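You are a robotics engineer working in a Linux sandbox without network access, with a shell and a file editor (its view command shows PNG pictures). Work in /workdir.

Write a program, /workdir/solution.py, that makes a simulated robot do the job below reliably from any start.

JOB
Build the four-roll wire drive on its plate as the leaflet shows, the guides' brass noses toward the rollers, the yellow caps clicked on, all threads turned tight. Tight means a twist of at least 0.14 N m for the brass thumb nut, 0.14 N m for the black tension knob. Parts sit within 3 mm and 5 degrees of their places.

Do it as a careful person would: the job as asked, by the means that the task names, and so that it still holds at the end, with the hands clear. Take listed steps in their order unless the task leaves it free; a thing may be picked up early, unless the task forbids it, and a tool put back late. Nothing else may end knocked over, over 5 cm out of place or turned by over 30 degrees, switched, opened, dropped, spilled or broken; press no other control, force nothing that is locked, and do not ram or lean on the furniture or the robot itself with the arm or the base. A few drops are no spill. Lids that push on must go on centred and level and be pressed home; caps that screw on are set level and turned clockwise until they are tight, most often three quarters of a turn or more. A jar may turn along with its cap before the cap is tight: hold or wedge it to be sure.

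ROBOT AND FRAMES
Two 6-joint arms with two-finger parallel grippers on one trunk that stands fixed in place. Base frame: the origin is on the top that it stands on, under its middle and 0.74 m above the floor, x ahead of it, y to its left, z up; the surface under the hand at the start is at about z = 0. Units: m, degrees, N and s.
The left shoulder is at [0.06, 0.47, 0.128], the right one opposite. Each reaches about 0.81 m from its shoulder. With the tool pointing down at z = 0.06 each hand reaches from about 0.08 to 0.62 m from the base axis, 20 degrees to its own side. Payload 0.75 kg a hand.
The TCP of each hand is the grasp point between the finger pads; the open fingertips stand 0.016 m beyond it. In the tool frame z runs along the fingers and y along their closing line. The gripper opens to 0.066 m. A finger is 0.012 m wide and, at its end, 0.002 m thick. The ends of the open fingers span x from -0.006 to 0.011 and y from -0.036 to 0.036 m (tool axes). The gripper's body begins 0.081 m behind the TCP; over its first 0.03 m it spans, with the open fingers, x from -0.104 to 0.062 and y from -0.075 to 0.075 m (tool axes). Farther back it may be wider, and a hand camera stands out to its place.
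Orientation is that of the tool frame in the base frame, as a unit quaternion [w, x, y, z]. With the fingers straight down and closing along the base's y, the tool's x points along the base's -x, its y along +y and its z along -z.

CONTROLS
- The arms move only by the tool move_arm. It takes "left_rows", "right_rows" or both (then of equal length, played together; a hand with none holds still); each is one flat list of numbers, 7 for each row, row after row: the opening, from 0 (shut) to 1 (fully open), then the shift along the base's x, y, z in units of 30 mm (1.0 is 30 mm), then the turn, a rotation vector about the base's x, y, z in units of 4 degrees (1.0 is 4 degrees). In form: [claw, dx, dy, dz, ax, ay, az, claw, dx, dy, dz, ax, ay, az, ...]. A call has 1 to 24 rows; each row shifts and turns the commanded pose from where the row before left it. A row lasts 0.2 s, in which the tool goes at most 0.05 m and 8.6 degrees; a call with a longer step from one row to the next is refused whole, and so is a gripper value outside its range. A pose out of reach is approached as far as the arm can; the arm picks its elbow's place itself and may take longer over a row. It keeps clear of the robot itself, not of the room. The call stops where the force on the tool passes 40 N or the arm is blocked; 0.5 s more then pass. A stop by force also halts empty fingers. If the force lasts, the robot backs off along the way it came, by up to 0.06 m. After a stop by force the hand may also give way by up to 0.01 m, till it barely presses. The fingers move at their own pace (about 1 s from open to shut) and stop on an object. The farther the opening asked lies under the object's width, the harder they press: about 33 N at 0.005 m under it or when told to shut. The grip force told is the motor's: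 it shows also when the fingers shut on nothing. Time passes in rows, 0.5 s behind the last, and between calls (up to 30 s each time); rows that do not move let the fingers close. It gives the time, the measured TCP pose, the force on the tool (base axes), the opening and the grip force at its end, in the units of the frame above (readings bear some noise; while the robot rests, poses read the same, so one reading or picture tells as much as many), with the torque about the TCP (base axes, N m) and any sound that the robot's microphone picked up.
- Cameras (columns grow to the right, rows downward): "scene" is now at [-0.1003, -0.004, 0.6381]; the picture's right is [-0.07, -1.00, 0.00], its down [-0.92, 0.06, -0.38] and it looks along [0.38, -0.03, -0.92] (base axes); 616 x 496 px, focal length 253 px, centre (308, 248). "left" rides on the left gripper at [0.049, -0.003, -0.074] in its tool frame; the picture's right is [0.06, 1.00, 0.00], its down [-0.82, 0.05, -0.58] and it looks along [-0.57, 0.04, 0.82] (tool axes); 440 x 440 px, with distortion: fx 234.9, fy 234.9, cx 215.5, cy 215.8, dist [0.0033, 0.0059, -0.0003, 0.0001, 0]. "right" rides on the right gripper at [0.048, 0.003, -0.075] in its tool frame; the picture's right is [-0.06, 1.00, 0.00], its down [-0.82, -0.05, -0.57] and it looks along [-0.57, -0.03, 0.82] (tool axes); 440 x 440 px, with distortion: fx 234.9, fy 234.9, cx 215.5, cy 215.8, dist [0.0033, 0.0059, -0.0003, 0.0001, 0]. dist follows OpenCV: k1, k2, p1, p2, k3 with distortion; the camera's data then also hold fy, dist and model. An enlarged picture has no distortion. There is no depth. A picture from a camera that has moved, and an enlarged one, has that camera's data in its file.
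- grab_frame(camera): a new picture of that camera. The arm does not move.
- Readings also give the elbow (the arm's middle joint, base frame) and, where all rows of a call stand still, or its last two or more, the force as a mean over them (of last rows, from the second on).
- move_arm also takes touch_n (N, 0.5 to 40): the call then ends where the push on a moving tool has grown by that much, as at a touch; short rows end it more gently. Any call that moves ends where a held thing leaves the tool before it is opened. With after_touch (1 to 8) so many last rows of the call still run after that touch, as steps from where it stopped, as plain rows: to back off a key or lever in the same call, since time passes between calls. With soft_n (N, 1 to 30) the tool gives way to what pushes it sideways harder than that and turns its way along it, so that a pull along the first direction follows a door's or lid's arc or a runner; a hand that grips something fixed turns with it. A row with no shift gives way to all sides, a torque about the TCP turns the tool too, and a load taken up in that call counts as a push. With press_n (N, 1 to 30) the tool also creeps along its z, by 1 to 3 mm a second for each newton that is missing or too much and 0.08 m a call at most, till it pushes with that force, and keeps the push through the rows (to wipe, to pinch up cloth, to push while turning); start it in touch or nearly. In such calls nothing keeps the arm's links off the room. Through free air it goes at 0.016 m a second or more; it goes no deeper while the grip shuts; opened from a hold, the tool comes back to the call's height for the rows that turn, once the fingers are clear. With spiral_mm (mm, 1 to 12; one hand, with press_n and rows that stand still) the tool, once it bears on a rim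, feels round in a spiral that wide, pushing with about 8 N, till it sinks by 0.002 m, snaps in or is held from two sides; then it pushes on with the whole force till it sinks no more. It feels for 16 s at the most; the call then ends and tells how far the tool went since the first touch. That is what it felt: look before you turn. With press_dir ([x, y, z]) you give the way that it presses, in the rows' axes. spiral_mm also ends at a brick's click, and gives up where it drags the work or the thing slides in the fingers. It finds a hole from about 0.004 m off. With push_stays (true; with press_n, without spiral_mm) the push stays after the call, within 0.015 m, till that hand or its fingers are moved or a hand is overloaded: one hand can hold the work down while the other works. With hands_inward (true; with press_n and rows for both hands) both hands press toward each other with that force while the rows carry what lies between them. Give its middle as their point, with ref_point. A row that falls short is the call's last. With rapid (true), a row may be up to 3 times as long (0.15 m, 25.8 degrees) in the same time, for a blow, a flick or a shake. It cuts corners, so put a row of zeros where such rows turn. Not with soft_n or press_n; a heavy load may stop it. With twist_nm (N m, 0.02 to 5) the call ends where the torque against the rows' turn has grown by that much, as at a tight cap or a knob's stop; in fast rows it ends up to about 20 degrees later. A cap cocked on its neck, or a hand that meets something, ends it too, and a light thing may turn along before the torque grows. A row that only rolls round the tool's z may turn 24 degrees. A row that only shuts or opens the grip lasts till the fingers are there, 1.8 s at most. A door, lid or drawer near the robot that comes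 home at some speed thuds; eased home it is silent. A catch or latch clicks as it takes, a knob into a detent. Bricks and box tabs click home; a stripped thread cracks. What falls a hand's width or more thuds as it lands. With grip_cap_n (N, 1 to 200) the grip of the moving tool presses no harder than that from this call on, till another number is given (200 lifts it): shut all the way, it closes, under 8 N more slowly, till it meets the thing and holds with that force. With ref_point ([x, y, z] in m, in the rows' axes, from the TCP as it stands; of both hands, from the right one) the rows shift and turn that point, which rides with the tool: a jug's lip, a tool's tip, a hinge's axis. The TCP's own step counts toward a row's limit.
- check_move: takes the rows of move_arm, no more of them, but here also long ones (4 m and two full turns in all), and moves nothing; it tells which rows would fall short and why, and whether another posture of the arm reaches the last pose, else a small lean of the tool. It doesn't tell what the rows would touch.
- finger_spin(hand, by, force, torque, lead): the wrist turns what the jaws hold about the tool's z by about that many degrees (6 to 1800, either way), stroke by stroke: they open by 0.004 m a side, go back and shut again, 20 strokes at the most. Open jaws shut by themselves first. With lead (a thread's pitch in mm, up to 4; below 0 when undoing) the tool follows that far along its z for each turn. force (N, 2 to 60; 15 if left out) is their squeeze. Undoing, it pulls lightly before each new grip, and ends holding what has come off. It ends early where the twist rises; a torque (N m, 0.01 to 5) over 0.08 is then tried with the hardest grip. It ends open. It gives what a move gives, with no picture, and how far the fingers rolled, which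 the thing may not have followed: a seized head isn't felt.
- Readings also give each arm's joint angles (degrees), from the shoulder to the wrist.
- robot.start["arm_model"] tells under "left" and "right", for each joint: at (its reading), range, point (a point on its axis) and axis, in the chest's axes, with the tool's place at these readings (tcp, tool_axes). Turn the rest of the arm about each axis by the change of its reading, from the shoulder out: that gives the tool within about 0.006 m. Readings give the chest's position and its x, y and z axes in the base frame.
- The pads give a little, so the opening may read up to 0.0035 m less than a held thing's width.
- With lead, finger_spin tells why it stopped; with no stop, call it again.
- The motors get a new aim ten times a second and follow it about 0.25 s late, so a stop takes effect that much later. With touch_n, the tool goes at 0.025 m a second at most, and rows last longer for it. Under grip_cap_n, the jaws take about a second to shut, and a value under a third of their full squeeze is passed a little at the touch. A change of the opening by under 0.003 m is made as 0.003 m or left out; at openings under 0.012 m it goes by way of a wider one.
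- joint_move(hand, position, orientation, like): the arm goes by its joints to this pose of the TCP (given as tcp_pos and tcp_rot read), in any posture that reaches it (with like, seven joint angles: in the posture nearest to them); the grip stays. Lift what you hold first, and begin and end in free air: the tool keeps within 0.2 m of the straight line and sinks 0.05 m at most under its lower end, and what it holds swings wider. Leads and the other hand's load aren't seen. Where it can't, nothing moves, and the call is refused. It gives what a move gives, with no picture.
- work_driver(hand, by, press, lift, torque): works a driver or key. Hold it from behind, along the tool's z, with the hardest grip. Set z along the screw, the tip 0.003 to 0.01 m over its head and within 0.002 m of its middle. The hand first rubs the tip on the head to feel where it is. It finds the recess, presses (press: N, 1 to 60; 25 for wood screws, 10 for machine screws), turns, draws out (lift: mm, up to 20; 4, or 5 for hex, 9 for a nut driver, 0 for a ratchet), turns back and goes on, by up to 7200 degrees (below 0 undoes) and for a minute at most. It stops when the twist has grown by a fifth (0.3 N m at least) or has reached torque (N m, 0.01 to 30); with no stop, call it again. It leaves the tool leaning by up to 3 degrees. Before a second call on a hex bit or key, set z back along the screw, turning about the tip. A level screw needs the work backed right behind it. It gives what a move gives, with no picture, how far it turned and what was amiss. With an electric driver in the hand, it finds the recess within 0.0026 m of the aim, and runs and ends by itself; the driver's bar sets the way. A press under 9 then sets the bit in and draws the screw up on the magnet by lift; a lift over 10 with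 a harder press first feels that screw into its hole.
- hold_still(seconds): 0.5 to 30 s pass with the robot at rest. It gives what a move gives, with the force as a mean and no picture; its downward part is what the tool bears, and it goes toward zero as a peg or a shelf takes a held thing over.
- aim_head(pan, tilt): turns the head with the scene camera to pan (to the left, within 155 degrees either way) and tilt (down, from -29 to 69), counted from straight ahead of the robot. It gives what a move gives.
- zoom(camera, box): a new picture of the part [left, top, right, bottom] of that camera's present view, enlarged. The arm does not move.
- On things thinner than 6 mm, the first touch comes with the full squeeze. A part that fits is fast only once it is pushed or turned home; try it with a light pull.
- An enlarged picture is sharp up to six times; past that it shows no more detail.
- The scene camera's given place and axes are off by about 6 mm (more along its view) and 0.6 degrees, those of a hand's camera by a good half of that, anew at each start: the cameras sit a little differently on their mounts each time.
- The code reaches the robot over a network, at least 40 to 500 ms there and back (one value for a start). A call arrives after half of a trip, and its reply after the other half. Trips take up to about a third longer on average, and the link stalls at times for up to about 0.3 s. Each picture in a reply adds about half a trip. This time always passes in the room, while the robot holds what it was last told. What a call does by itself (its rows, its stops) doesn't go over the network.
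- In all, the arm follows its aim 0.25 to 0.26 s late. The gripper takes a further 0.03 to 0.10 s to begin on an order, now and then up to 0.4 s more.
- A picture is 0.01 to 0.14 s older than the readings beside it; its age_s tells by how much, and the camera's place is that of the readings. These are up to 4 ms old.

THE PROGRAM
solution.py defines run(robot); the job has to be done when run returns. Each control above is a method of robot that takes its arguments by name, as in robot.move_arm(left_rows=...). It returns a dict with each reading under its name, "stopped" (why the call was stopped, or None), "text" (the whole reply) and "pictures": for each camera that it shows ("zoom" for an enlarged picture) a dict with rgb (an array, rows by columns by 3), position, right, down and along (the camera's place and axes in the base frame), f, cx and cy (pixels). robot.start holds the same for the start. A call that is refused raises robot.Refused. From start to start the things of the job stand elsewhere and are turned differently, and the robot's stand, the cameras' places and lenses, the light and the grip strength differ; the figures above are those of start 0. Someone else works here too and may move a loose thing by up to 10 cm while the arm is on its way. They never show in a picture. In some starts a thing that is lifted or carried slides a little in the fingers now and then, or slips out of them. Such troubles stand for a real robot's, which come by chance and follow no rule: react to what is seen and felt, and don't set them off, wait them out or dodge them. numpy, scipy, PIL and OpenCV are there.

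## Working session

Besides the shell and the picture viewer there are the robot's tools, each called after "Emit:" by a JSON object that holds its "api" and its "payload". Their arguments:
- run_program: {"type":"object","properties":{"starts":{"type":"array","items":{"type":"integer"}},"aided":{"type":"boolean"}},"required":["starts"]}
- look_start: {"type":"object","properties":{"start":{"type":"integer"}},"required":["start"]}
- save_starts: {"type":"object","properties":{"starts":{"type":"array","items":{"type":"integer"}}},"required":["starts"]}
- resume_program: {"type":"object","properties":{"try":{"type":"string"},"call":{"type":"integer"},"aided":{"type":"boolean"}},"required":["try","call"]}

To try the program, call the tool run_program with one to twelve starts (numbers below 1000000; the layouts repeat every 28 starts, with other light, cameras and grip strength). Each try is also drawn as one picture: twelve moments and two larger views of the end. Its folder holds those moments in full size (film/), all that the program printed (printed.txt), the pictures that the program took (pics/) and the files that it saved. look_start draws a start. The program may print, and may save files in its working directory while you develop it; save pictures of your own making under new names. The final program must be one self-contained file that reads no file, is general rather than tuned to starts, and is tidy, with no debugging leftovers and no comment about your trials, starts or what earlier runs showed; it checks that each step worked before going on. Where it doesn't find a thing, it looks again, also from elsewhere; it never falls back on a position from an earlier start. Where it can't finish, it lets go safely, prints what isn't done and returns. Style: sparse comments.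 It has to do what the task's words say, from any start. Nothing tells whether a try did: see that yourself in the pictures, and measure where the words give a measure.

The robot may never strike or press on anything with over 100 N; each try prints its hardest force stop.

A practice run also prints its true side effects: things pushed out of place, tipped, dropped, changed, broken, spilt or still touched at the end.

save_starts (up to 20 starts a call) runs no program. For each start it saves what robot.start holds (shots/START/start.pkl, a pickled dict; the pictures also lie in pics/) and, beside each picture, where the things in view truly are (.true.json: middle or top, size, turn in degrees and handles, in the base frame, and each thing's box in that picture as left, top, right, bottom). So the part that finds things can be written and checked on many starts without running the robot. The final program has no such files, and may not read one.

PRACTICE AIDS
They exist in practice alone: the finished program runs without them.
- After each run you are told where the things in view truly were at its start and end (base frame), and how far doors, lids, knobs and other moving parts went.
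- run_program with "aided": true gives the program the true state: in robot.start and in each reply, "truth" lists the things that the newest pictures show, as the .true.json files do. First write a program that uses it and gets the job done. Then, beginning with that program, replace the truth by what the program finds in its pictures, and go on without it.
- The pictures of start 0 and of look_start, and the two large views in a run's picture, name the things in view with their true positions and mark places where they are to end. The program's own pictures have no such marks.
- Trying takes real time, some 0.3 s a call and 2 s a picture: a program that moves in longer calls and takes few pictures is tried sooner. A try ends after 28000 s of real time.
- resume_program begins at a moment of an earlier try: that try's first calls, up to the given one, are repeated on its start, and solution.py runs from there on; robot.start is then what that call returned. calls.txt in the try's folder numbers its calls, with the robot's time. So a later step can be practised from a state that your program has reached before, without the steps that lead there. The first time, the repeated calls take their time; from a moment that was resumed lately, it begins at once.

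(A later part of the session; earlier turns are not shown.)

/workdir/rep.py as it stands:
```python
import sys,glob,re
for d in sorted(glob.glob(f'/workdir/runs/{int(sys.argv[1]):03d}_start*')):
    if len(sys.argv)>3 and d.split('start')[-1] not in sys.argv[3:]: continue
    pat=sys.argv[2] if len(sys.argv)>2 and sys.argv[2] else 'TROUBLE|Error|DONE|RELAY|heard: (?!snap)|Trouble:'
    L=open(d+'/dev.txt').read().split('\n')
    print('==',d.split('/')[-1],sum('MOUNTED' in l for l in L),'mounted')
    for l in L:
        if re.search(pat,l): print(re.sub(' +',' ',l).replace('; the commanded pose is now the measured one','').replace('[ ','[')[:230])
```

Emit:
{"api": "run_program", "payload": {"starts": [2,7,12,4]}}

```text
start 2: the program ran to its end; ended at 1489 s after 1060 calls; force stops 2, the hardest at 45 N; side effects: none; picture: runs/016_start2/film.png
truly, at the start (base frame, m): cream drive gear middle [0.055, 0.101, 0.011], turned 160.0 degrees; black hub gear middle [0.127, 0.054, 0.011], turned 20.0 degrees; red feed roller middle [0.337, -0.361, 0.006], turned 28.0 degrees; black hub gear middle [0.471, 0.331, 0.011], turned -88.0 degrees; red feed roller middle [0.084, -0.076, 0.006], turned 56.0 degrees; black hub gear middle [0.414, 0.186, 0.011], turned -168.0 degrees; green pressure roller middle [0.311, -0.137, 0.006], turned 65.0 degrees; black hub gear middle [0.13, 0.295, 0.011], turned 177.0 degrees; green pressure roller middle [0.218, -0.285, 0.006], turned 77.0 degrees; blue inlet guide middle [0.286, 0.185, 0.016], turned -121.0 degrees; white middle guide middle [0.135, 0.135, 0.016], turned -108.0 degrees; orange outlet guide middle [0.207, 0.459, 0.016], turned 136.0 degrees; brass thumb nut middle [0.292, -0.232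, 0.015], turned -94.0 degrees; brass thumb nut middle [-0.012, -0.183, 0.015], turned 104.0 degrees; yellow axle cap middle [0.416, -0.327, 0.007], turned -129.0 degrees; yellow axle cap middle [0.227, -0.218, 0.007], turned -76.0 degrees
truly, at the end (base frame, m): cream drive gear middle [0.178, 0.02, 0.055], turned -140.0 degrees; black hub gear middle [0.234, -0.018, 0.055], turned 47.0 degrees; red feed roller middle [0.196, 0.057, 0.06], turned 44.0 degrees; red feed roller middle [0.196, -0.018, 0.06], turned 26.0 degrees; black hub gear middle [0.196, -0.018, 0.055], turned -138.0 degrees; green pressure roller middle [0.234, -0.017, 0.06], turned -10.0 degrees; black hub gear middle [0.234, 0.058, 0.055], turned -136.0 degrees; green pressure roller middle [0.234, 0.058, 0.06], turned 64.0 degrees; blue inlet guide middle [0.215, 0.095, 0.058], turned -90.0 degrees; white middle guide middle [0.215, 0.02, 0.058], turned -90.0 degrees; orange outlet guide middle [0.215, -0.056, 0.058], turned -90.0 degrees; brass thumb nut middle [0.196, 0.058, 0.081], turned -64.0 degrees; brass thumb nut middle [0.196, -0.018, 0.081], turned 14.0 degrees; yellow axle cap middle [0.234, 0.058, 0.073], turned -37.0 degrees; yellow axle cap middle [0.234, -0.018, 0.074], turned -61.0 degrees; black tension knob middle [0.269, 0.106, 0.084], turned -177.0 degrees

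start 7: the program ran to its end; ended at 1663 s after 715 calls; force stops 0; side effects: none; picture: runs/016_start7/film.png
truly, at the start (base frame, m): cream drive gear middle [0.158, 0.128, 0.011], turned 115.0 degrees; black hub gear middle [0.231, 0.286, 0.011], turned -108.0 degrees; red feed roller middle [0.274, -0.077, 0.006], turned -154.0 degrees; black hub gear middle [0.464, 0.266, 0.011], turned 25.0 degrees; red feed roller middle [0.205, -0.008, 0.006], turned 138.0 degrees; black hub gear middle [0.582, 0.387, 0.011], turned 158.0 degrees; green pressure roller middle [0.499, -0.028, 0.006], turned -171.0 degrees; black hub gear middle [0.356, 0.526, 0.011], turned -36.0 degrees; green pressure roller middle [0.425, -0.147, 0.006], turned -170.0 degrees; blue inlet guide middle [0.234, 0.413, 0.016], turned -15.0 degrees; white middle guide middle [0.307, 0.443, 0.016], turned -70.0 degrees; orange outlet guide middle [0.442, 0.384, 0.016], turned -163.0 degrees; brass thumb nut middle [0.224, 0.061, 0.015], turned 34.0 degrees; brass thumb nut middle [0.204, -0.26, 0.015], turned -112.0 degrees; yellow axle cap middle [0.349, -0.039, 0.007], turned -143.0 degrees; yellow axle cap middle [0.485, 0.047, 0.007], turned 170.0 degrees
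truly, at the end (base frame, m): cream drive gear middle [0.278, 0.12, 0.055], turned 115.0 degrees; black hub gear middle [0.334, 0.158, 0.055], turned -92.0 degrees; red feed roller middle [0.296, 0.082, 0.06], turned -138.0 degrees; black hub gear middle [0.296, 0.158, 0.055], turned -37.0 degrees; red feed roller middle [0.297, 0.158, 0.06], turned -72.0 degrees; black hub gear middle [0.334, 0.082, 0.055], turned 69.0 degrees; green pressure roller middle [0.334, 0.158, 0.06], turned -108.0 degrees; black hub gear middle [0.296, 0.082, 0.055], turned -96.0 degrees; green pressure roller middle [0.334, 0.082, 0.06], turned -32.0 degrees; blue inlet guide middle [0.234, 0.413, 0.016], turned -15.0 degrees; white middle guide middle [0.315, 0.12, 0.058], turned -90.0 degrees; orange outlet guide middle [0.442, 0.384, 0.016], turned -163.0 degrees; brass thumb nut middle [0.224, 0.061, 0.015], turned 34.0 degrees; brass thumb nut middle [0.204, -0.26, 0.015], turned -112.0 degrees; yellow axle cap middle [0.349, -0.039, 0.007], turned -143.0 degrees; yellow axle cap middle [0.485, 0.047, 0.007], turned 170.0 degrees

start 12: the program ran to its end; ended at 329 s after 217 calls; force stops 0; side effects: none; picture: runs/016_start12/film.png
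truly, at the start (base frame, m): cream drive gear middle [0.154, 0.023, 0.011], turned -38.0 degrees; black hub gear middle [0.378, -0.006, 0.011], turned -101.0 degrees; red feed roller middle [0.333, -0.439, 0.006], turned -37.0 degrees; black hub gear middle [0.374, 0.172, 0.011], turned -145.0 degrees; red feed roller middle [0.461, -0.281, 0.006], turned -109.0 degrees; black hub gear middle [0.303, 0.111, 0.011], turned -94.0 degrees; green pressure roller middle [0.23, -0.421, 0.006], turned 57.0 degrees; black hub gear middle [0.267, 0.271, 0.011], turned 170.0 degrees; green pressure roller middle [0.106, -0.071, 0.006], turned 73.0 degrees; blue inlet guide middle [0.196, 0.092, 0.016], turned 30.0 degrees; white middle guide middle [0.158, 0.167, 0.016], turned 141.0 degrees; orange outlet guide middle [0.084, 0.132, 0.016], turned -84.0 degrees; brass thumb nut middle [0.275, -0.298, 0.015], turned -117.0 degrees; brass thumb nut middle [0.046, -0.349, 0.015], turned 24.0 degrees; yellow axle cap middle [0.469, -0.466, 0.007], turned -114.0 degrees; yellow axle cap middle [0.062, -0.164, 0.007], turned 14.0 degrees
truly, at the end (base frame, m): cream drive gear middle [0.228, -0.08, 0.055], turned 8.0 degrees; black hub gear middle [0.378, -0.006, 0.011], turned -101.0 degrees; red feed roller middle [0.333, -0.439, 0.006], turned -37.0 degrees; black hub gear middle [0.284, -0.042, 0.055], turned -131.0 degrees; red feed roller middle [0.461, -0.281, 0.006], turned -109.0 degrees; black hub gear middle [0.246, -0.042, 0.055], turned -128.0 degrees; green pressure roller middle [0.23, -0.421, 0.006], turned 57.0 degrees; black hub gear middle [0.246, -0.118, 0.055], turned -176.0 degrees; green pressure roller middle [0.106, -0.071, 0.006], turned 73.0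 degrees; blue inlet guide middle [0.196, 0.092, 0.016], turned 30.0 degrees; white middle guide middle [0.158, 0.167, 0.016], turned 141.0 degrees; orange outlet guide middle [0.084, 0.132, 0.016], turned -84.0 degrees; brass thumb nut middle [0.275, -0.298, 0.015], turned -117.0 degrees; brass thumb nut middle [0.046, -0.349, 0.015], turned 24.0 degrees; yellow axle cap middle [0.469, -0.466, 0.007], turned -114.0 degrees; yellow axle cap middle [0.062, -0.164, 0.007], turned 14.0 degrees

start 4: the program ran to its end; ended at 965 s after 513 calls; force stops 0; side effects: none; picture: runs/016_start4/film.png
truly, at the start (base frame, m): cream drive gear middle [0.345, 0.153, 0.011], turned 24.0 degrees; black hub gear middle [0.151, 0.064, 0.011], turned -77.0 degrees; red feed roller middle [0.273, -0.418, 0.006], turned -169.0 degrees; black hub gear middle [0.34, 0.323, 0.011], turned -173.0 degrees; red feed roller middle [0.382, -0.43, 0.006], turned 174.0 degrees; black hub gear middle [0.204, 0.18, 0.011], turned 109.0 degrees; green pressure roller middle [0.29, -0.29, 0.006], turned -179.0 degrees; black hub gear middle [0.12, 0.328, 0.011], turned 20.0 degrees; green pressure roller middle [0.166, -0.011, 0.006], turned 47.0 degrees; blue inlet guide middle [0.502, 0.16, 0.016], turned -113.0 degrees; white middle guide middle [0.285, 0.217, 0.016], turned 150.0 degrees; orange outlet guide middle [0.187, 0.348, 0.016], turned 41.0 degrees; brass thumb nut middle [0.539, -0.233, 0.015], turned 133.0 degrees; brass thumb nut middle [0.325, -0.361, 0.015], turned 21.0 degrees; yellow axle cap middle [0.187, -0.208, 0.007], turned -74.0 degrees; yellow axle cap middle [0.232, -0.257, 0.007], turned -77.0 degrees
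truly, at the end (base frame, m): cream drive gear middle [0.278, -0.03, 0.055], turned 11.0 degrees; black hub gear middle [0.296, 0.008, 0.055], turned -92.0 degrees; red feed roller middle [0.296, -0.068, 0.06], turned 146.0 degrees; black hub gear middle [0.296, -0.068, 0.055], turned 158.0 degrees; red feed roller middle [0.296, 0.009, 0.06], turned -157.0 degrees; black hub gear middle [0.334, -0.068, 0.055], turned 89.0 degrees; green pressure roller middle [0.334, 0.008, 0.06], turned 165.0 degrees; black hub gear middle [0.334, 0.008, 0.055], turned 70.0 degrees; green pressure roller middle [0.334, -0.068, 0.06], turned 2.0 degrees; blue inlet guide middle [0.502, 0.16, 0.016], turned -113.0 degrees; white middle guide middle [0.315, -0.03, 0.058], turned 90.0 degrees; orange outlet guide middle [0.187, 0.348, 0.016], turned 41.0 degrees; brass thumb nut middle [0.539, -0.233, 0.015], turned 133.0 degrees; brass thumb nut middle [0.325, -0.361, 0.015], turned 21.0 degrees; yellow axle cap middle [0.187, -0.208, 0.007], turned -74.0 degrees; yellow axle cap middle [0.232, -0.257, 0.007], turned -77.0 degrees
```

```bash
cd /workdir; python rep.py 16; python rep.py 16 'TWISTS|PULL|STROKE' 2 | cut -c1-250
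```

```text
== 016_start12 4 mounted
[154 0] TROUBLE black hub gear (rear right) the black hub gear is not between the fingers
[160 0] TROUBLE black hub gear (rear right) the black hub gear is not between the fingers
[166 0] TROUBLE black hub gear (rear right) the black hub gear is not between the fingers
[172 0] TROUBLE black hub gear (rear right) the black hub gear is not between the fingers
[178 0] TROUBLE black hub gear (rear right) the black hub gear is not between the fingers
[184 0] TROUBLE black hub gear (rear right) the black hub gear is not between the fingers
[190 0] TROUBLE black hub gear (rear right) the black hub gear is not between the fingers
[211 0] TROUBLE black hub gear (rear right) the black hub gear is not between the fingers
[217 0] TROUBLE black hub gear (rear right) the black hub gear is not between the fingers
 Job(robot).build(); log('DONE')
<run_path>.Trouble: the black hub gear is not between the fingers
== 016_start2 18 mounted
[423 564] TROUBLE yellow axle cap (rear left) the right arm did not get there: stopped in row 4 (right hand): the force on the tool passed its limit at 45 N (the readings are from after the stop)
[464 607] TROUBLE yellow axle cap (rear right) the right arm did not get there: stopped in row 4 (right hand): the force on the tool passed its limit at 44 N (the readings are from after the stop)
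[484 623] TEXT move_arm ['heard: pop', 'stops so far: 2, the hardest at 45 N']
[584 0] TROUBLE brass thumb nut (front left) the brass thumb nut (front left) does not sit in its place
[732 0] TROUBLE brass thumb nut (front right) the brass thumb nut (front right) does not sit in its place
[775 0] TROUBLE brass thumb nut (front right) no brass thumb nut was found within reach
[916 0] RELAY right [240. -165. 0.] 0 -20
[998 0] TROUBLE black tension knob (right) the black tension knob (right) does not sit in its place
[1028 0] TROUBLE black tension knob (right) the black tension knob (right) does not sit in its place
[1060 1489] DONE
== 016_start4 9 mounted
[96 180] TROUBLE black hub gear (front right) the left arm did not get there: stopped in row 5 (left hand): the held thing left the tool
[320 0] TROUBLE white middle guide (middle) the white middle guide (middle) does not sit in its place
[338 0] TROUBLE white middle guide (middle) the white middle guide (middle) does not sit in its place
[350 574] TROUBLE white middle guide (middle) the fingers missed the white middle guide
[363 598] TROUBLE white middle guide (middle) the fingers missed the white middle guide
[372 0] TROUBLE white middle guide (middle) the white middle guide is not between the fingers
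[383 634] TROUBLE white middle guide (middle) the fingers missed the white middle guide
[427 0] TROUBLE white middle guide (middle) no white middle guide was found within reach
[470 0] TROUBLE white middle guide (middle) no white middle guide was found within reach
[513 0] TROUBLE white middle guide (middle) no white middle guide was found within reach
 Job(robot).build(); log('DONE')
<run_path>.Trouble: no white middle guide was found within reach
== 016_start7 9 mounted
[79 0] TROUBLE black hub gear (front left) the black hub gear (front left) does not sit in its place
[94 0] TROUBLE black hub gear (front left) the black hub gear (front left) does not sit in its place
[170 329] TROUBLE black hub gear (rear right) the left arm did not get there: stopped in row 6 (left hand): the held thing left the tool
[286 0] TROUBLE green pressure roller (rear right) the green pressure roller is not between the fingers
[292 0] TROUBLE green pressure roller (rear right) the green pressure roller is not between the fingers
[298 0] TROUBLE green pressure roller (rear right) the green pressure roller is not between the fingers
[304 0] TROUBLE green pressure roller (rear right) the green pressure roller is not between the fingers
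[364 0] TROUBLE white middle guide (middle) the white middle guide (middle) does not sit in its place
[407 0] TROUBLE white middle guide (middle) no white middle guide was found within reach
[451 0] TROUBLE white middle guide (middle) no white middle guide was found within reach
[495 0] TROUBLE white middle guide (middle) no white middle guide was found within reach
[539 0] TROUBLE white middle guide (middle) no white middle guide was found within reach
[583 0] TROUBLE white middle guide (middle) no white middle guide was found within reach
[627 0] TROUBLE white middle guide (middle) no white middle guide was found within reach
[671 0] TROUBLE white middle guide (middle) no white middle guide was found within reach
[715 0] TROUBLE white middle guide (middle) no white middle guide was found within reach
 Job(robot).build(); log('DONE')
<run_path>.Trouble: no white middle guide was found within reach
== 016_start2 18 mounted
[511 655] PULL -0.0 [0.5 1.6 -3.5]
[517 668] STROKE 160.0 0.1 [-0.46 3.4 26.68 -0.16 1.34 -158.31] [0.9 2.7 0. ] 22.6
[522 681] STROKE 160.0 0.07 [-0.53 3.62 27.6 -0.27 1.67 -158.27] [-0.9 -2.6 -0.6] 22.6
[527 692] STROKE 160.0 0.03 [-0.39 2.93 26.09 -0.23 1.44 -158.36] [-0.5 -2. -0.6] 22.7
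[532 704] STROKE 160.0 0.09 [-0.45 4.57 27.64 -0.01 1.95 -158.21] [0.6 2.1 -0.6] 22.6
[537 716] STROKE 160.0 0.07 [-0.29 3.14 24.99 -0.21 1.47 -158.17] [-1.7 -2.4 -0.5] 22.7
[542 728] STROKE 160.0 0.05 [-0.37 2.45 23.76 -0.46 1.34 -158.13] [0.1 2.2 0.9] 22.6
[547 737] STROKE -83.06 -0.31 [2.19 -0.64 23.24 -0.47 -0.38 84.06] [-1.3 -3.4 0.1] 22.6
[581 764] TWISTS [0.29, 0.29, 0.3, 0.32, 0.39, 0.33, 0.24, 0.26, 0.21, 0.2, 0.26, 0.33, 0.34, 0.29, 0.26, 0.21, 0.18, 0.27, 0.32, 0.37, 0.29, 0.27, 0.26, 0.26, 0.17, 0.31, 0.33, 0.35, 0.31, 0.24] [-1.06 -0.79 23.31 -0.23 0.19 -27.
[598 790] STROKE -156.46 -0.3 [1.76 0.56 21.61 -1.43 0.05 157.86] [0. -0.4 1.2] 22.7
[632 818] TWISTS [0.26, 0.32, 0.29, 0.24, 0.26, 0.32, 0.39, 0.35, 0.36, 0.32, 0.27, 0.22, 0.26, 0.35, 0.41, 0.35, 0.36, 0.29, 0.24, 0.25, 0.3, 0.39, 0.43, 0.39, 0.34, 0.29, 0.23, 0.26, 0.34, 0.42] [0.06 -2.45 21.66 -0.86 -1.23 -26
[659 864] PULL 0.0 [2. 3.7 -5.4]
[665 876] STROKE 160.0 0.08 [0.74 1.05 29.68 3.04 4.39 -160.26] [-0.7 -2.4 -0.2] 22.7
[670 888] STROKE 160.0 0.06 [0.76 1.03 27.78 3.14 4.32 -160.3 ] [-0.1 -0.7 -1.1] 22.7
[675 899] STROKE 160.0 0.11 [0.65 1.49 28.19 3.09 4.51 -160.54] [0.1 -3.6 -0.7] 22.7
[680 912] STROKE 160.0 0.11 [0.8 1.38 27.39 2.99 4.53 -160.32] [0.2 -2.2 -0.5] 22.7
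[685 924] STROKE 160.0 0.09 [0.73 1.48 26.79 3.08 4.48 -160.24] [0.1 -3.9 -0.5] 22.7
[690 936] STROKE 160.0 0.07 [0.84 2.18 25.33 3.24 4.72 -159.99] [-0.1 -1.7 1.3] 22.6
[695 946] STROKE -62.14 -0.21 [1.15 0.66 25.08 -0.56 -2.33 61.13] [0.4 -0.5 2.5] 22.9
[729 973] TWISTS [0.26, 0.26, 0.23, 0.28, 0.26, 0.3, 0.33, 0.42, 0.33, 0.35, 0.28, 0.26, 0.24, 0.26, 0.4, 0.43, 0.38, 0.34, 0.26, 0.22, 0.27, 0.29, 0.38, 0.35, 0.27, 0.31, 0.17, 0.16, 0.3, 0.38] [-1.71 -0.36 24.84 0.94 0.81 -28.89
[789 1092] STROKE -154.04 -0.25 [1.17 2.03 24.56 0.02 -0.51 152.62] [-1.1 0.8 0.7] 22.7
[823 1119] TWISTS [0.41, 0.32, 0.25, 0.28, 0.18, 0.24, 0.31, 0.37, 0.37, 0.26, 0.23, 0.21, 0.2, 0.29, 0.34, 0.36, 0.31, 0.27, 0.24, 0.16, 0.23, 0.35, 0.34, 0.33, 0.32, 0.26, 0.15, 0.18, 0.26, 0.34] [0.89 1.62 23.55 0.89 0.08 -29.2
[852 1160] PULL 0.01 [1.4 -5. -2.9]
[858 1174] STROKE 160.0 0.09 [2.84 -1.71 29.55 2.41 -4.99 -160.52] [-1.8 1.7 0.2] 27.4
[863 1187] STROKE 160.0 0.11 [2.63 -1.6 28.75 2.4 -4.95 -160.74] [-0.6 1.3 -0.4] 27.4
[868 1200] STROKE 160.0 0.09 [2.65 -1.62 28.16 2.43 -5.01 -160.93] [-0.5 0.5 -0.6] 27.5
[873 1212] STROKE 160.0 0.08 [2.4 -1.63 27.66 2.29 -4.97 -160.88] [-0.4 2.8 0.7] 27.4
[878 1225] STROKE 160.0 0.13 [2.76 -1.53 27.06 2.45 -5.02 -161.12] [0.1 1.2 0.7] 27.4
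[883 1238] STROKE 160.0 0.05 [2.75 -1.5 25.55 2.44 -4.94 -161.52] [-0.8 1.9 -0.2] 27.4
[888 1246] STROKE -100.66 -0.15 [3.18 -1.99 25.1 -4.41 1.62 99.16] [-0.8 0.7 -0.1] 27.6
[904 1259] TWISTS [0.24, 0.25, 0.29, 0.3, 0.33, 0.36, 0.5, 0.47, 0.38, 0.41, 0.58, 0.67] [0.62 -1.43 24.79 -3.5 -0.85 24.42] [-1.3 -1.8 -0.2] 27.4
[945 1323] PULL 0.01 [3.3 5.6 -3.1]
[951 1336] STROKE 160.0 0.1 [1.89 -0.02 28.55 4.51 3.28 -154.4 ] [0.1 0.2 0. ] 27.5
[956 1349] STROKE 160.0 0.08 [1.96 0.01 28.05 4.45 3.37 -154.16] [-1.4 -2.6 0.7] 27.6
[961 1361] STROKE 160.0 0.06 [1.89 -0.1 27.66 4.56 3.33 -154.59] [-1.3 -2.6 -0.7] 27.4
[966 1372] STROKE 160.0 0.08 [1.83 -0.25 27.24 4.37 3.27 -154.37] [-1.4 -3. 0.5] 27.4
[971 1385] STROKE 160.0 0.06 [1.7 -0.61 25.72 4.27 3.15 -154.47] [-1.3 -4.4 0. ] 27.5
[976 1396] STROKE 160.0 0.1 [1.83 -0.28 24.45 4.45 3.45 -154.38] [-1.3 -4.3 0.1] 27.5
[981 1406] STROKE -87.61 -0.18 [1.17 1.28 25.21 -2.7 -2.55 91.71] [-0.4 -1. -1. ] 27.6
[995 1417] TWISTS [0.25, 0.29, 0.33, 0.34, 0.29, 0.38, 0.32, 0.45, 0.51, 0.57] [1.84 1.18 25.24 -1.43 -1.3 36.23] [1.3 0.5 0.6] 27.5
[1011 1437] STROKE -156.8 -0.14 [1.37 0.79 26.16 -0.31 0.15 160.42] [0.5 -0.5 2.4] 27.5
[1025 1448] TWISTS [0.23, 0.24, 0.33, 0.35, 0.34, 0.28, 0.39, 0.46, 0.55, 0.55] [1.37 1.68 25.87 0.08 -0.17 35.63] [2.8 3.3 0.4] 27.4
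[1042 1469] STROKE -156.23 -0.22 [1.3 0.56 27.44 0.36 1.46 159.68] [0.1 -0.1 3. ] 27.5
[1056 1481] TWISTS [0.26, 0.31, 0.31, 0.28, 0.33, 0.27, 0.34, 0.45, 0.58, 0.6] [1.07 0.86 27.31 -0.69 0.51 35.88] [1.4 1.5 0.5] 27.1
```

```bash
cd /workdir && python rep.py 16 'INSPECT' | cut -c1-100 | sed 's/INSPECT //'; sed -n '/^\[41[5-9]/,/^\[49/p' runs/016_start2/dev.txt | grep -v -E "follow|see plate|align|travel|kept" | sed 's/  */ /g' | cut -c1-200 | head -50
```

```text
== 016_start12 4 mounted
[54 0] cream drive gear (front) -0.35 0.43 67 0.95 0.83
[86 0] black hub gear (front left) -1.61 0.52 57 0.91 0.57
[123 0] black hub gear (front right) 0.08 0.51 64 0.86 0.69
[149 0] black hub gear (rear left) -1.72 0.6 66 0.94 0.48
== 016_start2 18 mounted
[52 0] cream drive gear (front) -1.94 0.43 64 0.99 0.79
[81 0] black hub gear (front left) -1.36 0.49 53 0.92 0.5
[118 0] black hub gear (front right) -1.57 0.58 62 0.91 0.65
[143 0] black hub gear (rear left) -1.73 0.49 52 0.95 0.43
[179 0] black hub gear (rear right) -0.3 0.42 54 0.93 0.21
[212 0] red feed roller (front left) -0.58 0.85 104 0.9 0.84
[236 0] red feed roller (front right) 0.44 1.0 122 0.85 0.8
[263 0] green pressure roller (rear left) -0.1 0.82 99 0.94 0.91
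[294 0] green pressure roller (rear right) -0.03 0.8 98 0.94 0.89
[320 0] white middle guide (middle) -0.03 0.74 76 0.64 0.64
[358 0] blue inlet guide (left) -0.04 0.84 74 1.0 0.92
[395 0] orange outlet guide (right) 1.51 0.59 51 0.49 0.41
[439 0] yellow axle cap (rear left) -0.73 0.68 57 0.94 0.91
[486 0] yellow axle cap (rear right) 1.21 0.64 56 0.95 0.93
[584 0] brass thumb nut (front left) 0.21 0.21 21 0.73 0.67
[589 0] brass thumb nut (front left) -0.5 0.3 27 0.71 0.63
[635 0] brass thumb nut (front left) -1.26 0.33 31 0.71 0.66
[732 0] brass thumb nut (front right) 0.81 0.21 21 0.73 0.68
[736 0] brass thumb nut (front right) 6.5 0.12 12 0.69 0.64
[779 0] brass thumb nut (front right) 0.15 0.3 28 0.68 0.59
[826 0] brass thumb nut (front right) 0.62 0.26 26 0.76 0.68
[907 0] black tension knob (left) 1.63 0.52 53 0.92 0.52
[998 0] black tension knob (right) -0.55 0.24 24 0.96 0.52
[1002 0] black tension knob (right) 0.15 0.42 41 0.97 0.49
[1028 0] black tension knob (right) -0.75 0.25 25 0.96 0.52
[1032 0] black tension knob (right) 0.51 0.51 51 0.97 0.47
[1059 0] black tension knob (right) -1.41 0.28 31 0.96 0.51
== 016_start4 9 mounted
[60 0] cream drive gear (front) -0.72 0.54 81 0.99 0.81
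[88 0] black hub gear (front left) -2.13 0.52 61 0.9 0.61
[128 0] black hub gear (front right) 0.12 0.56 70 0.89 0.72
[160 0] black hub gear (rear left) -2.81 0.44 45 0.94 0.53
[192 0] black hub gear (rear right) -0.33 0.39 48 0.94 0.34
[220 0] red feed roller (front left) 1.64 0.96 126 0.89 0.83
[247 0] red feed roller (front right) 0.13 1.0 127 0.99 0.93
[270 0] green pressure roller (rear left) 1.19 1.0 125 0.91 0.87
[295 0] green pressure roller (rear right) 1.81 0.74 98 0.89 0.84
[320 0] white middle guide (middle) -0.24 0.47 43 0.09 0.09
[325 0] white middle guide (middle) -0.84 0.44 40 0.47 0.47
[338 0] white middle guide (middle) -0.57 0.48 46 0.2 0.2
[342 0] white middle guide (middle) -0.68 0.48 43 0.13 0.13
[355 0] white middle guide (middle) -0.46 0.59 55 0.03 0.03
[368 0] white middle guide (middle) -0.85 0.55 53 0.18 0.18
[376 0] white middle guide (middle) -0.62 0.62 59 0.11 0.11
[388 0] white middle guide (middle) -0.58 0.56 50 0.05 0.05
[431 0] white middle guide (middle) -0.66 0.54 51 0.17 0.17
[474 0] white middle guide (middle) -0.68 0.56 50 0.16 0.16
== 016_start7 9 mounted
[55 0] cream drive gear (front) -1.31 0.5 82 0.99 0.77
[79 0] black hub gear (front left) 3.29 0.46 51 0.92 0.53
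[83 0] black hub gear (front left) 1.38 0.55 56 0.92 0.56
[94 0] black hub gear (front left) 3.75 0.43 48 0.92 0.58
[98 0] black hub gear (front left) 5.32 0.53 56 0.91 0.59
[109 0] black hub gear (front left) 0.03 0.47 51 0.92 0.54
[130 0] black hub gear (front right) -1.67 0.57 63 0.91 0.51
[160 0] black hub gear (rear left) -1.77 0.5 55 0.95 0.4
[200 0] black hub gear (rear right) -0.16 0.4 50 0.93 0.37
[226 0] red feed roller (front left) 1.12 0.96 114 0.92 0.87
[251 0] red feed roller (front right) -0.55 0.93 119 0.92 0.86
[281 0] green pressure roller (rear left) 0.41 0.93 131 0.92 0.88
[337 0] green pressure roller (rear right) 1.61 1.0 82 0.78 0.77
[364 0] white middle guide (middle) -0.81 0.57 47 0.0 0.0
[368 0] white middle guide (middle) -0.82 0.61 51 0.01 0.01
[412 0] white middle guide (middle) -0.8 0.6 50 0.01 0.01
[456 0] white middle guide (middle) -0.58 0.6 49 0.0 0.0
[500 0] white middle guide (middle) -0.92 0.58 44 0.0 0.0
[544 0] white middle guide (middle) -0.56 0.58 50 0.0 0.0
[588 0] white middle guide (middle) -0.83 0.57 47 0.0 0.0
[632 0] white middle guide (middle) -0.78 0.6 53 0.0 0.0
[676 0] white middle guide (middle) -0.85 0.59 51 0.02 0.02
[416 0] ENTERED 32 [ 0.38 -0.21 25.58 0.85 -0.43 0.48] [2.6 7.8 0.4]
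[418 0] hold 1 0.65 173 [ 1.57 -0.08 2.9 0.05 0.13 0.03] width 24.6
[419 0] PRESSED 25 24 [ 0.39 -0.31 24.73 0.59 -0.1 0.38] [ 1.2 8.3 -0.5]
[421 0] hold 1 0.61 160 [ 1.54 -0.07 3.09 0.06 0.68 0.08] width 24.6
[422 0] PRESSED 25 24 [ 0.42 -0.14 24.73 0.79 -0. 0.4 ] [-1.3 -2.8 0.6]
[423 564] TEXT move_arm ['stops so far: 1, the hardest at 45 N', 'stopped in row 4 (right hand): the force on the tool passed its limit at 45 N (the readings are from after the stop); the commanded po
[423 564] TROUBLE yellow axle cap (rear left) the right arm did not get there: stopped in row 4 (right hand): the force on the tool passed its limit at 45 N (the readings are from after the stop); the
[424 566] TEXT move_arm ['stops so far: 1, the hardest at 45 N']
[425 566] TEXT joint_move ['stops so far: 1, the hardest at 45 N']
[426 568] TEXT move_arm ['stops so far: 1, the hardest at 45 N']
[429 570] TEXT move_arm ['stops so far: 1, the hardest at 45 N']
[431 572] TEXT move_arm ['stops so far: 1, the hardest at 45 N']
[431 572] PUSH yellow axle cap (rear left) [-0.02 -0.54 28.74 0.27 0.88 0.16] [-0.6 -0.3 -0.5]
[432 0] hold 1 0.64 170 [ 1.65 -0.08 2.96 0.02 -0.27 0. ] width 24.6
[433 0] ENTERED 32 [ 0.29 -0.38 28.88 0.4 0.88 0.17] [-0.6 -0.3 -0.5]
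[434 574] TEXT move_arm ['heard: snap', 'stops so far: 1, the hardest at 45 N']
[435 0] hold 2 0.61 170 [ 1.71 -0.06 2.96 -0.06 -1.12 -0.13] width 24.6
[436 0] PRESSED 25 24 [ 0.29 -0.17 24.88 0.85 0.56 0.18] [ -4. -6.6 -11.3]
[437 576] TEXT move_arm ['stops so far: 1, the hardest at 45 N']
[438 578] TEXT move_arm ['stops so far: 1, the hardest at 45 N']
[439 0] INSPECT yellow axle cap (rear left) -0.73 0.68 57 0.94 0.91
[439 0] MOUNTED yellow axle cap (rear left)
[439 0] plan yellow axle cap (rear right) right [ 229.04 -218.39 -3.96] pick 60 0 12.0 42.0
[440 582] TEXT move_arm ['stops so far: 1, the hardest at 45 N']
[441 0] found yellow axle cap [ 231.38 -217.26 -0.67] 0 0.88 [0.9 0.86]
[441 0] plan yellow axle cap (rear right) right [ 231.38 -217.26 -0.67] pick 60 0 12.0 42.0
[442 585] TEXT move_arm ['stops so far: 1, the hardest at 45 N']
[443 0] at part 0.8 83 [ 231.15 -217.5 -0.67]
[443 0] centre [-0.88 -0.61 -6.05]
[444 587] TEXT move_arm ['stops so far: 1, the hardest at 45 N']
[444 587] centre [ 0.48 0.55 -0.56]
[445 588] TEXT move_arm ['stops so far: 1, the hardest at 45 N']
[445 588] gripped 24.7 32.8
[446 590] TEXT move_arm ['stops so far: 1, the hardest at 45 N']
[447 0] hold 1 0.79 221 [ 0.99 -0.07 -0.65 -0.08 -0.54 -0.07] width 24.7
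[448 594] TEXT move_arm ['stops so far: 1, the hardest at 45 N']
[449 0] hold 1 0.79 228 [ 1.2 -0.09 -1. -0.17 -0.86 -0.25] width 24.7
[451 595] TEXT move_arm ['stops so far: 1, the hardest at 45 N']
[453 597] TEXT move_arm ['stops so far: 1, the hardest at 45 N']
[455 599] TEXT move_arm ['stops so far: 1, the hardest at 45 N']
[455 599] PUSH yellow axle cap (rear right) [ 0.31 -0.1 27.03 -0.27 -0.05 0.33] [ 0.7 1.2 -0.5]
[457 0] ENTERED 32 [ 0.28 -0.29 27.15 -0.21 -0.11 0.31] [ 0.7 1.2 -0.5]
[458 601] TEXT move_arm ['stops so far: 1, the hardest at 45 N']
[459 0] hold 1 0.72 209 [ 1.71 -0.07 2.9 0.01 -1.76 -0.4 ] width 24.2
[460 0] PRESSED 25 24 [ 0.33 -0.21 24.86 0.17 0.21 0.27] [ 1.3 3.6 -2.6]
[461 605] TEXT move_arm ['stops so far: 1, the hardest at 45 N']
[463 0] PRESSED 25 24 [ 0.25 -0.19 24.67 0.45 0.5 0.22] [ 0.5 1.4 -0.2]
[464 607] TEXT move_arm ['stops so far: 2, the hardest at 45 N', 'stopped in row 4 (right hand): the force on the tool passed its limit at 44 N (the readings are from after the stop); the commanded po
[464 607] TROUBLE yellow axle cap (rear right) the right arm did not get there: stopped in row 4 (right hand): the force on the tool passed its limit at 44 N (the readings are from after the stop); th
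[465 608] TEXT move_arm ['stops so far: 2, the hardest at 45 N']
```

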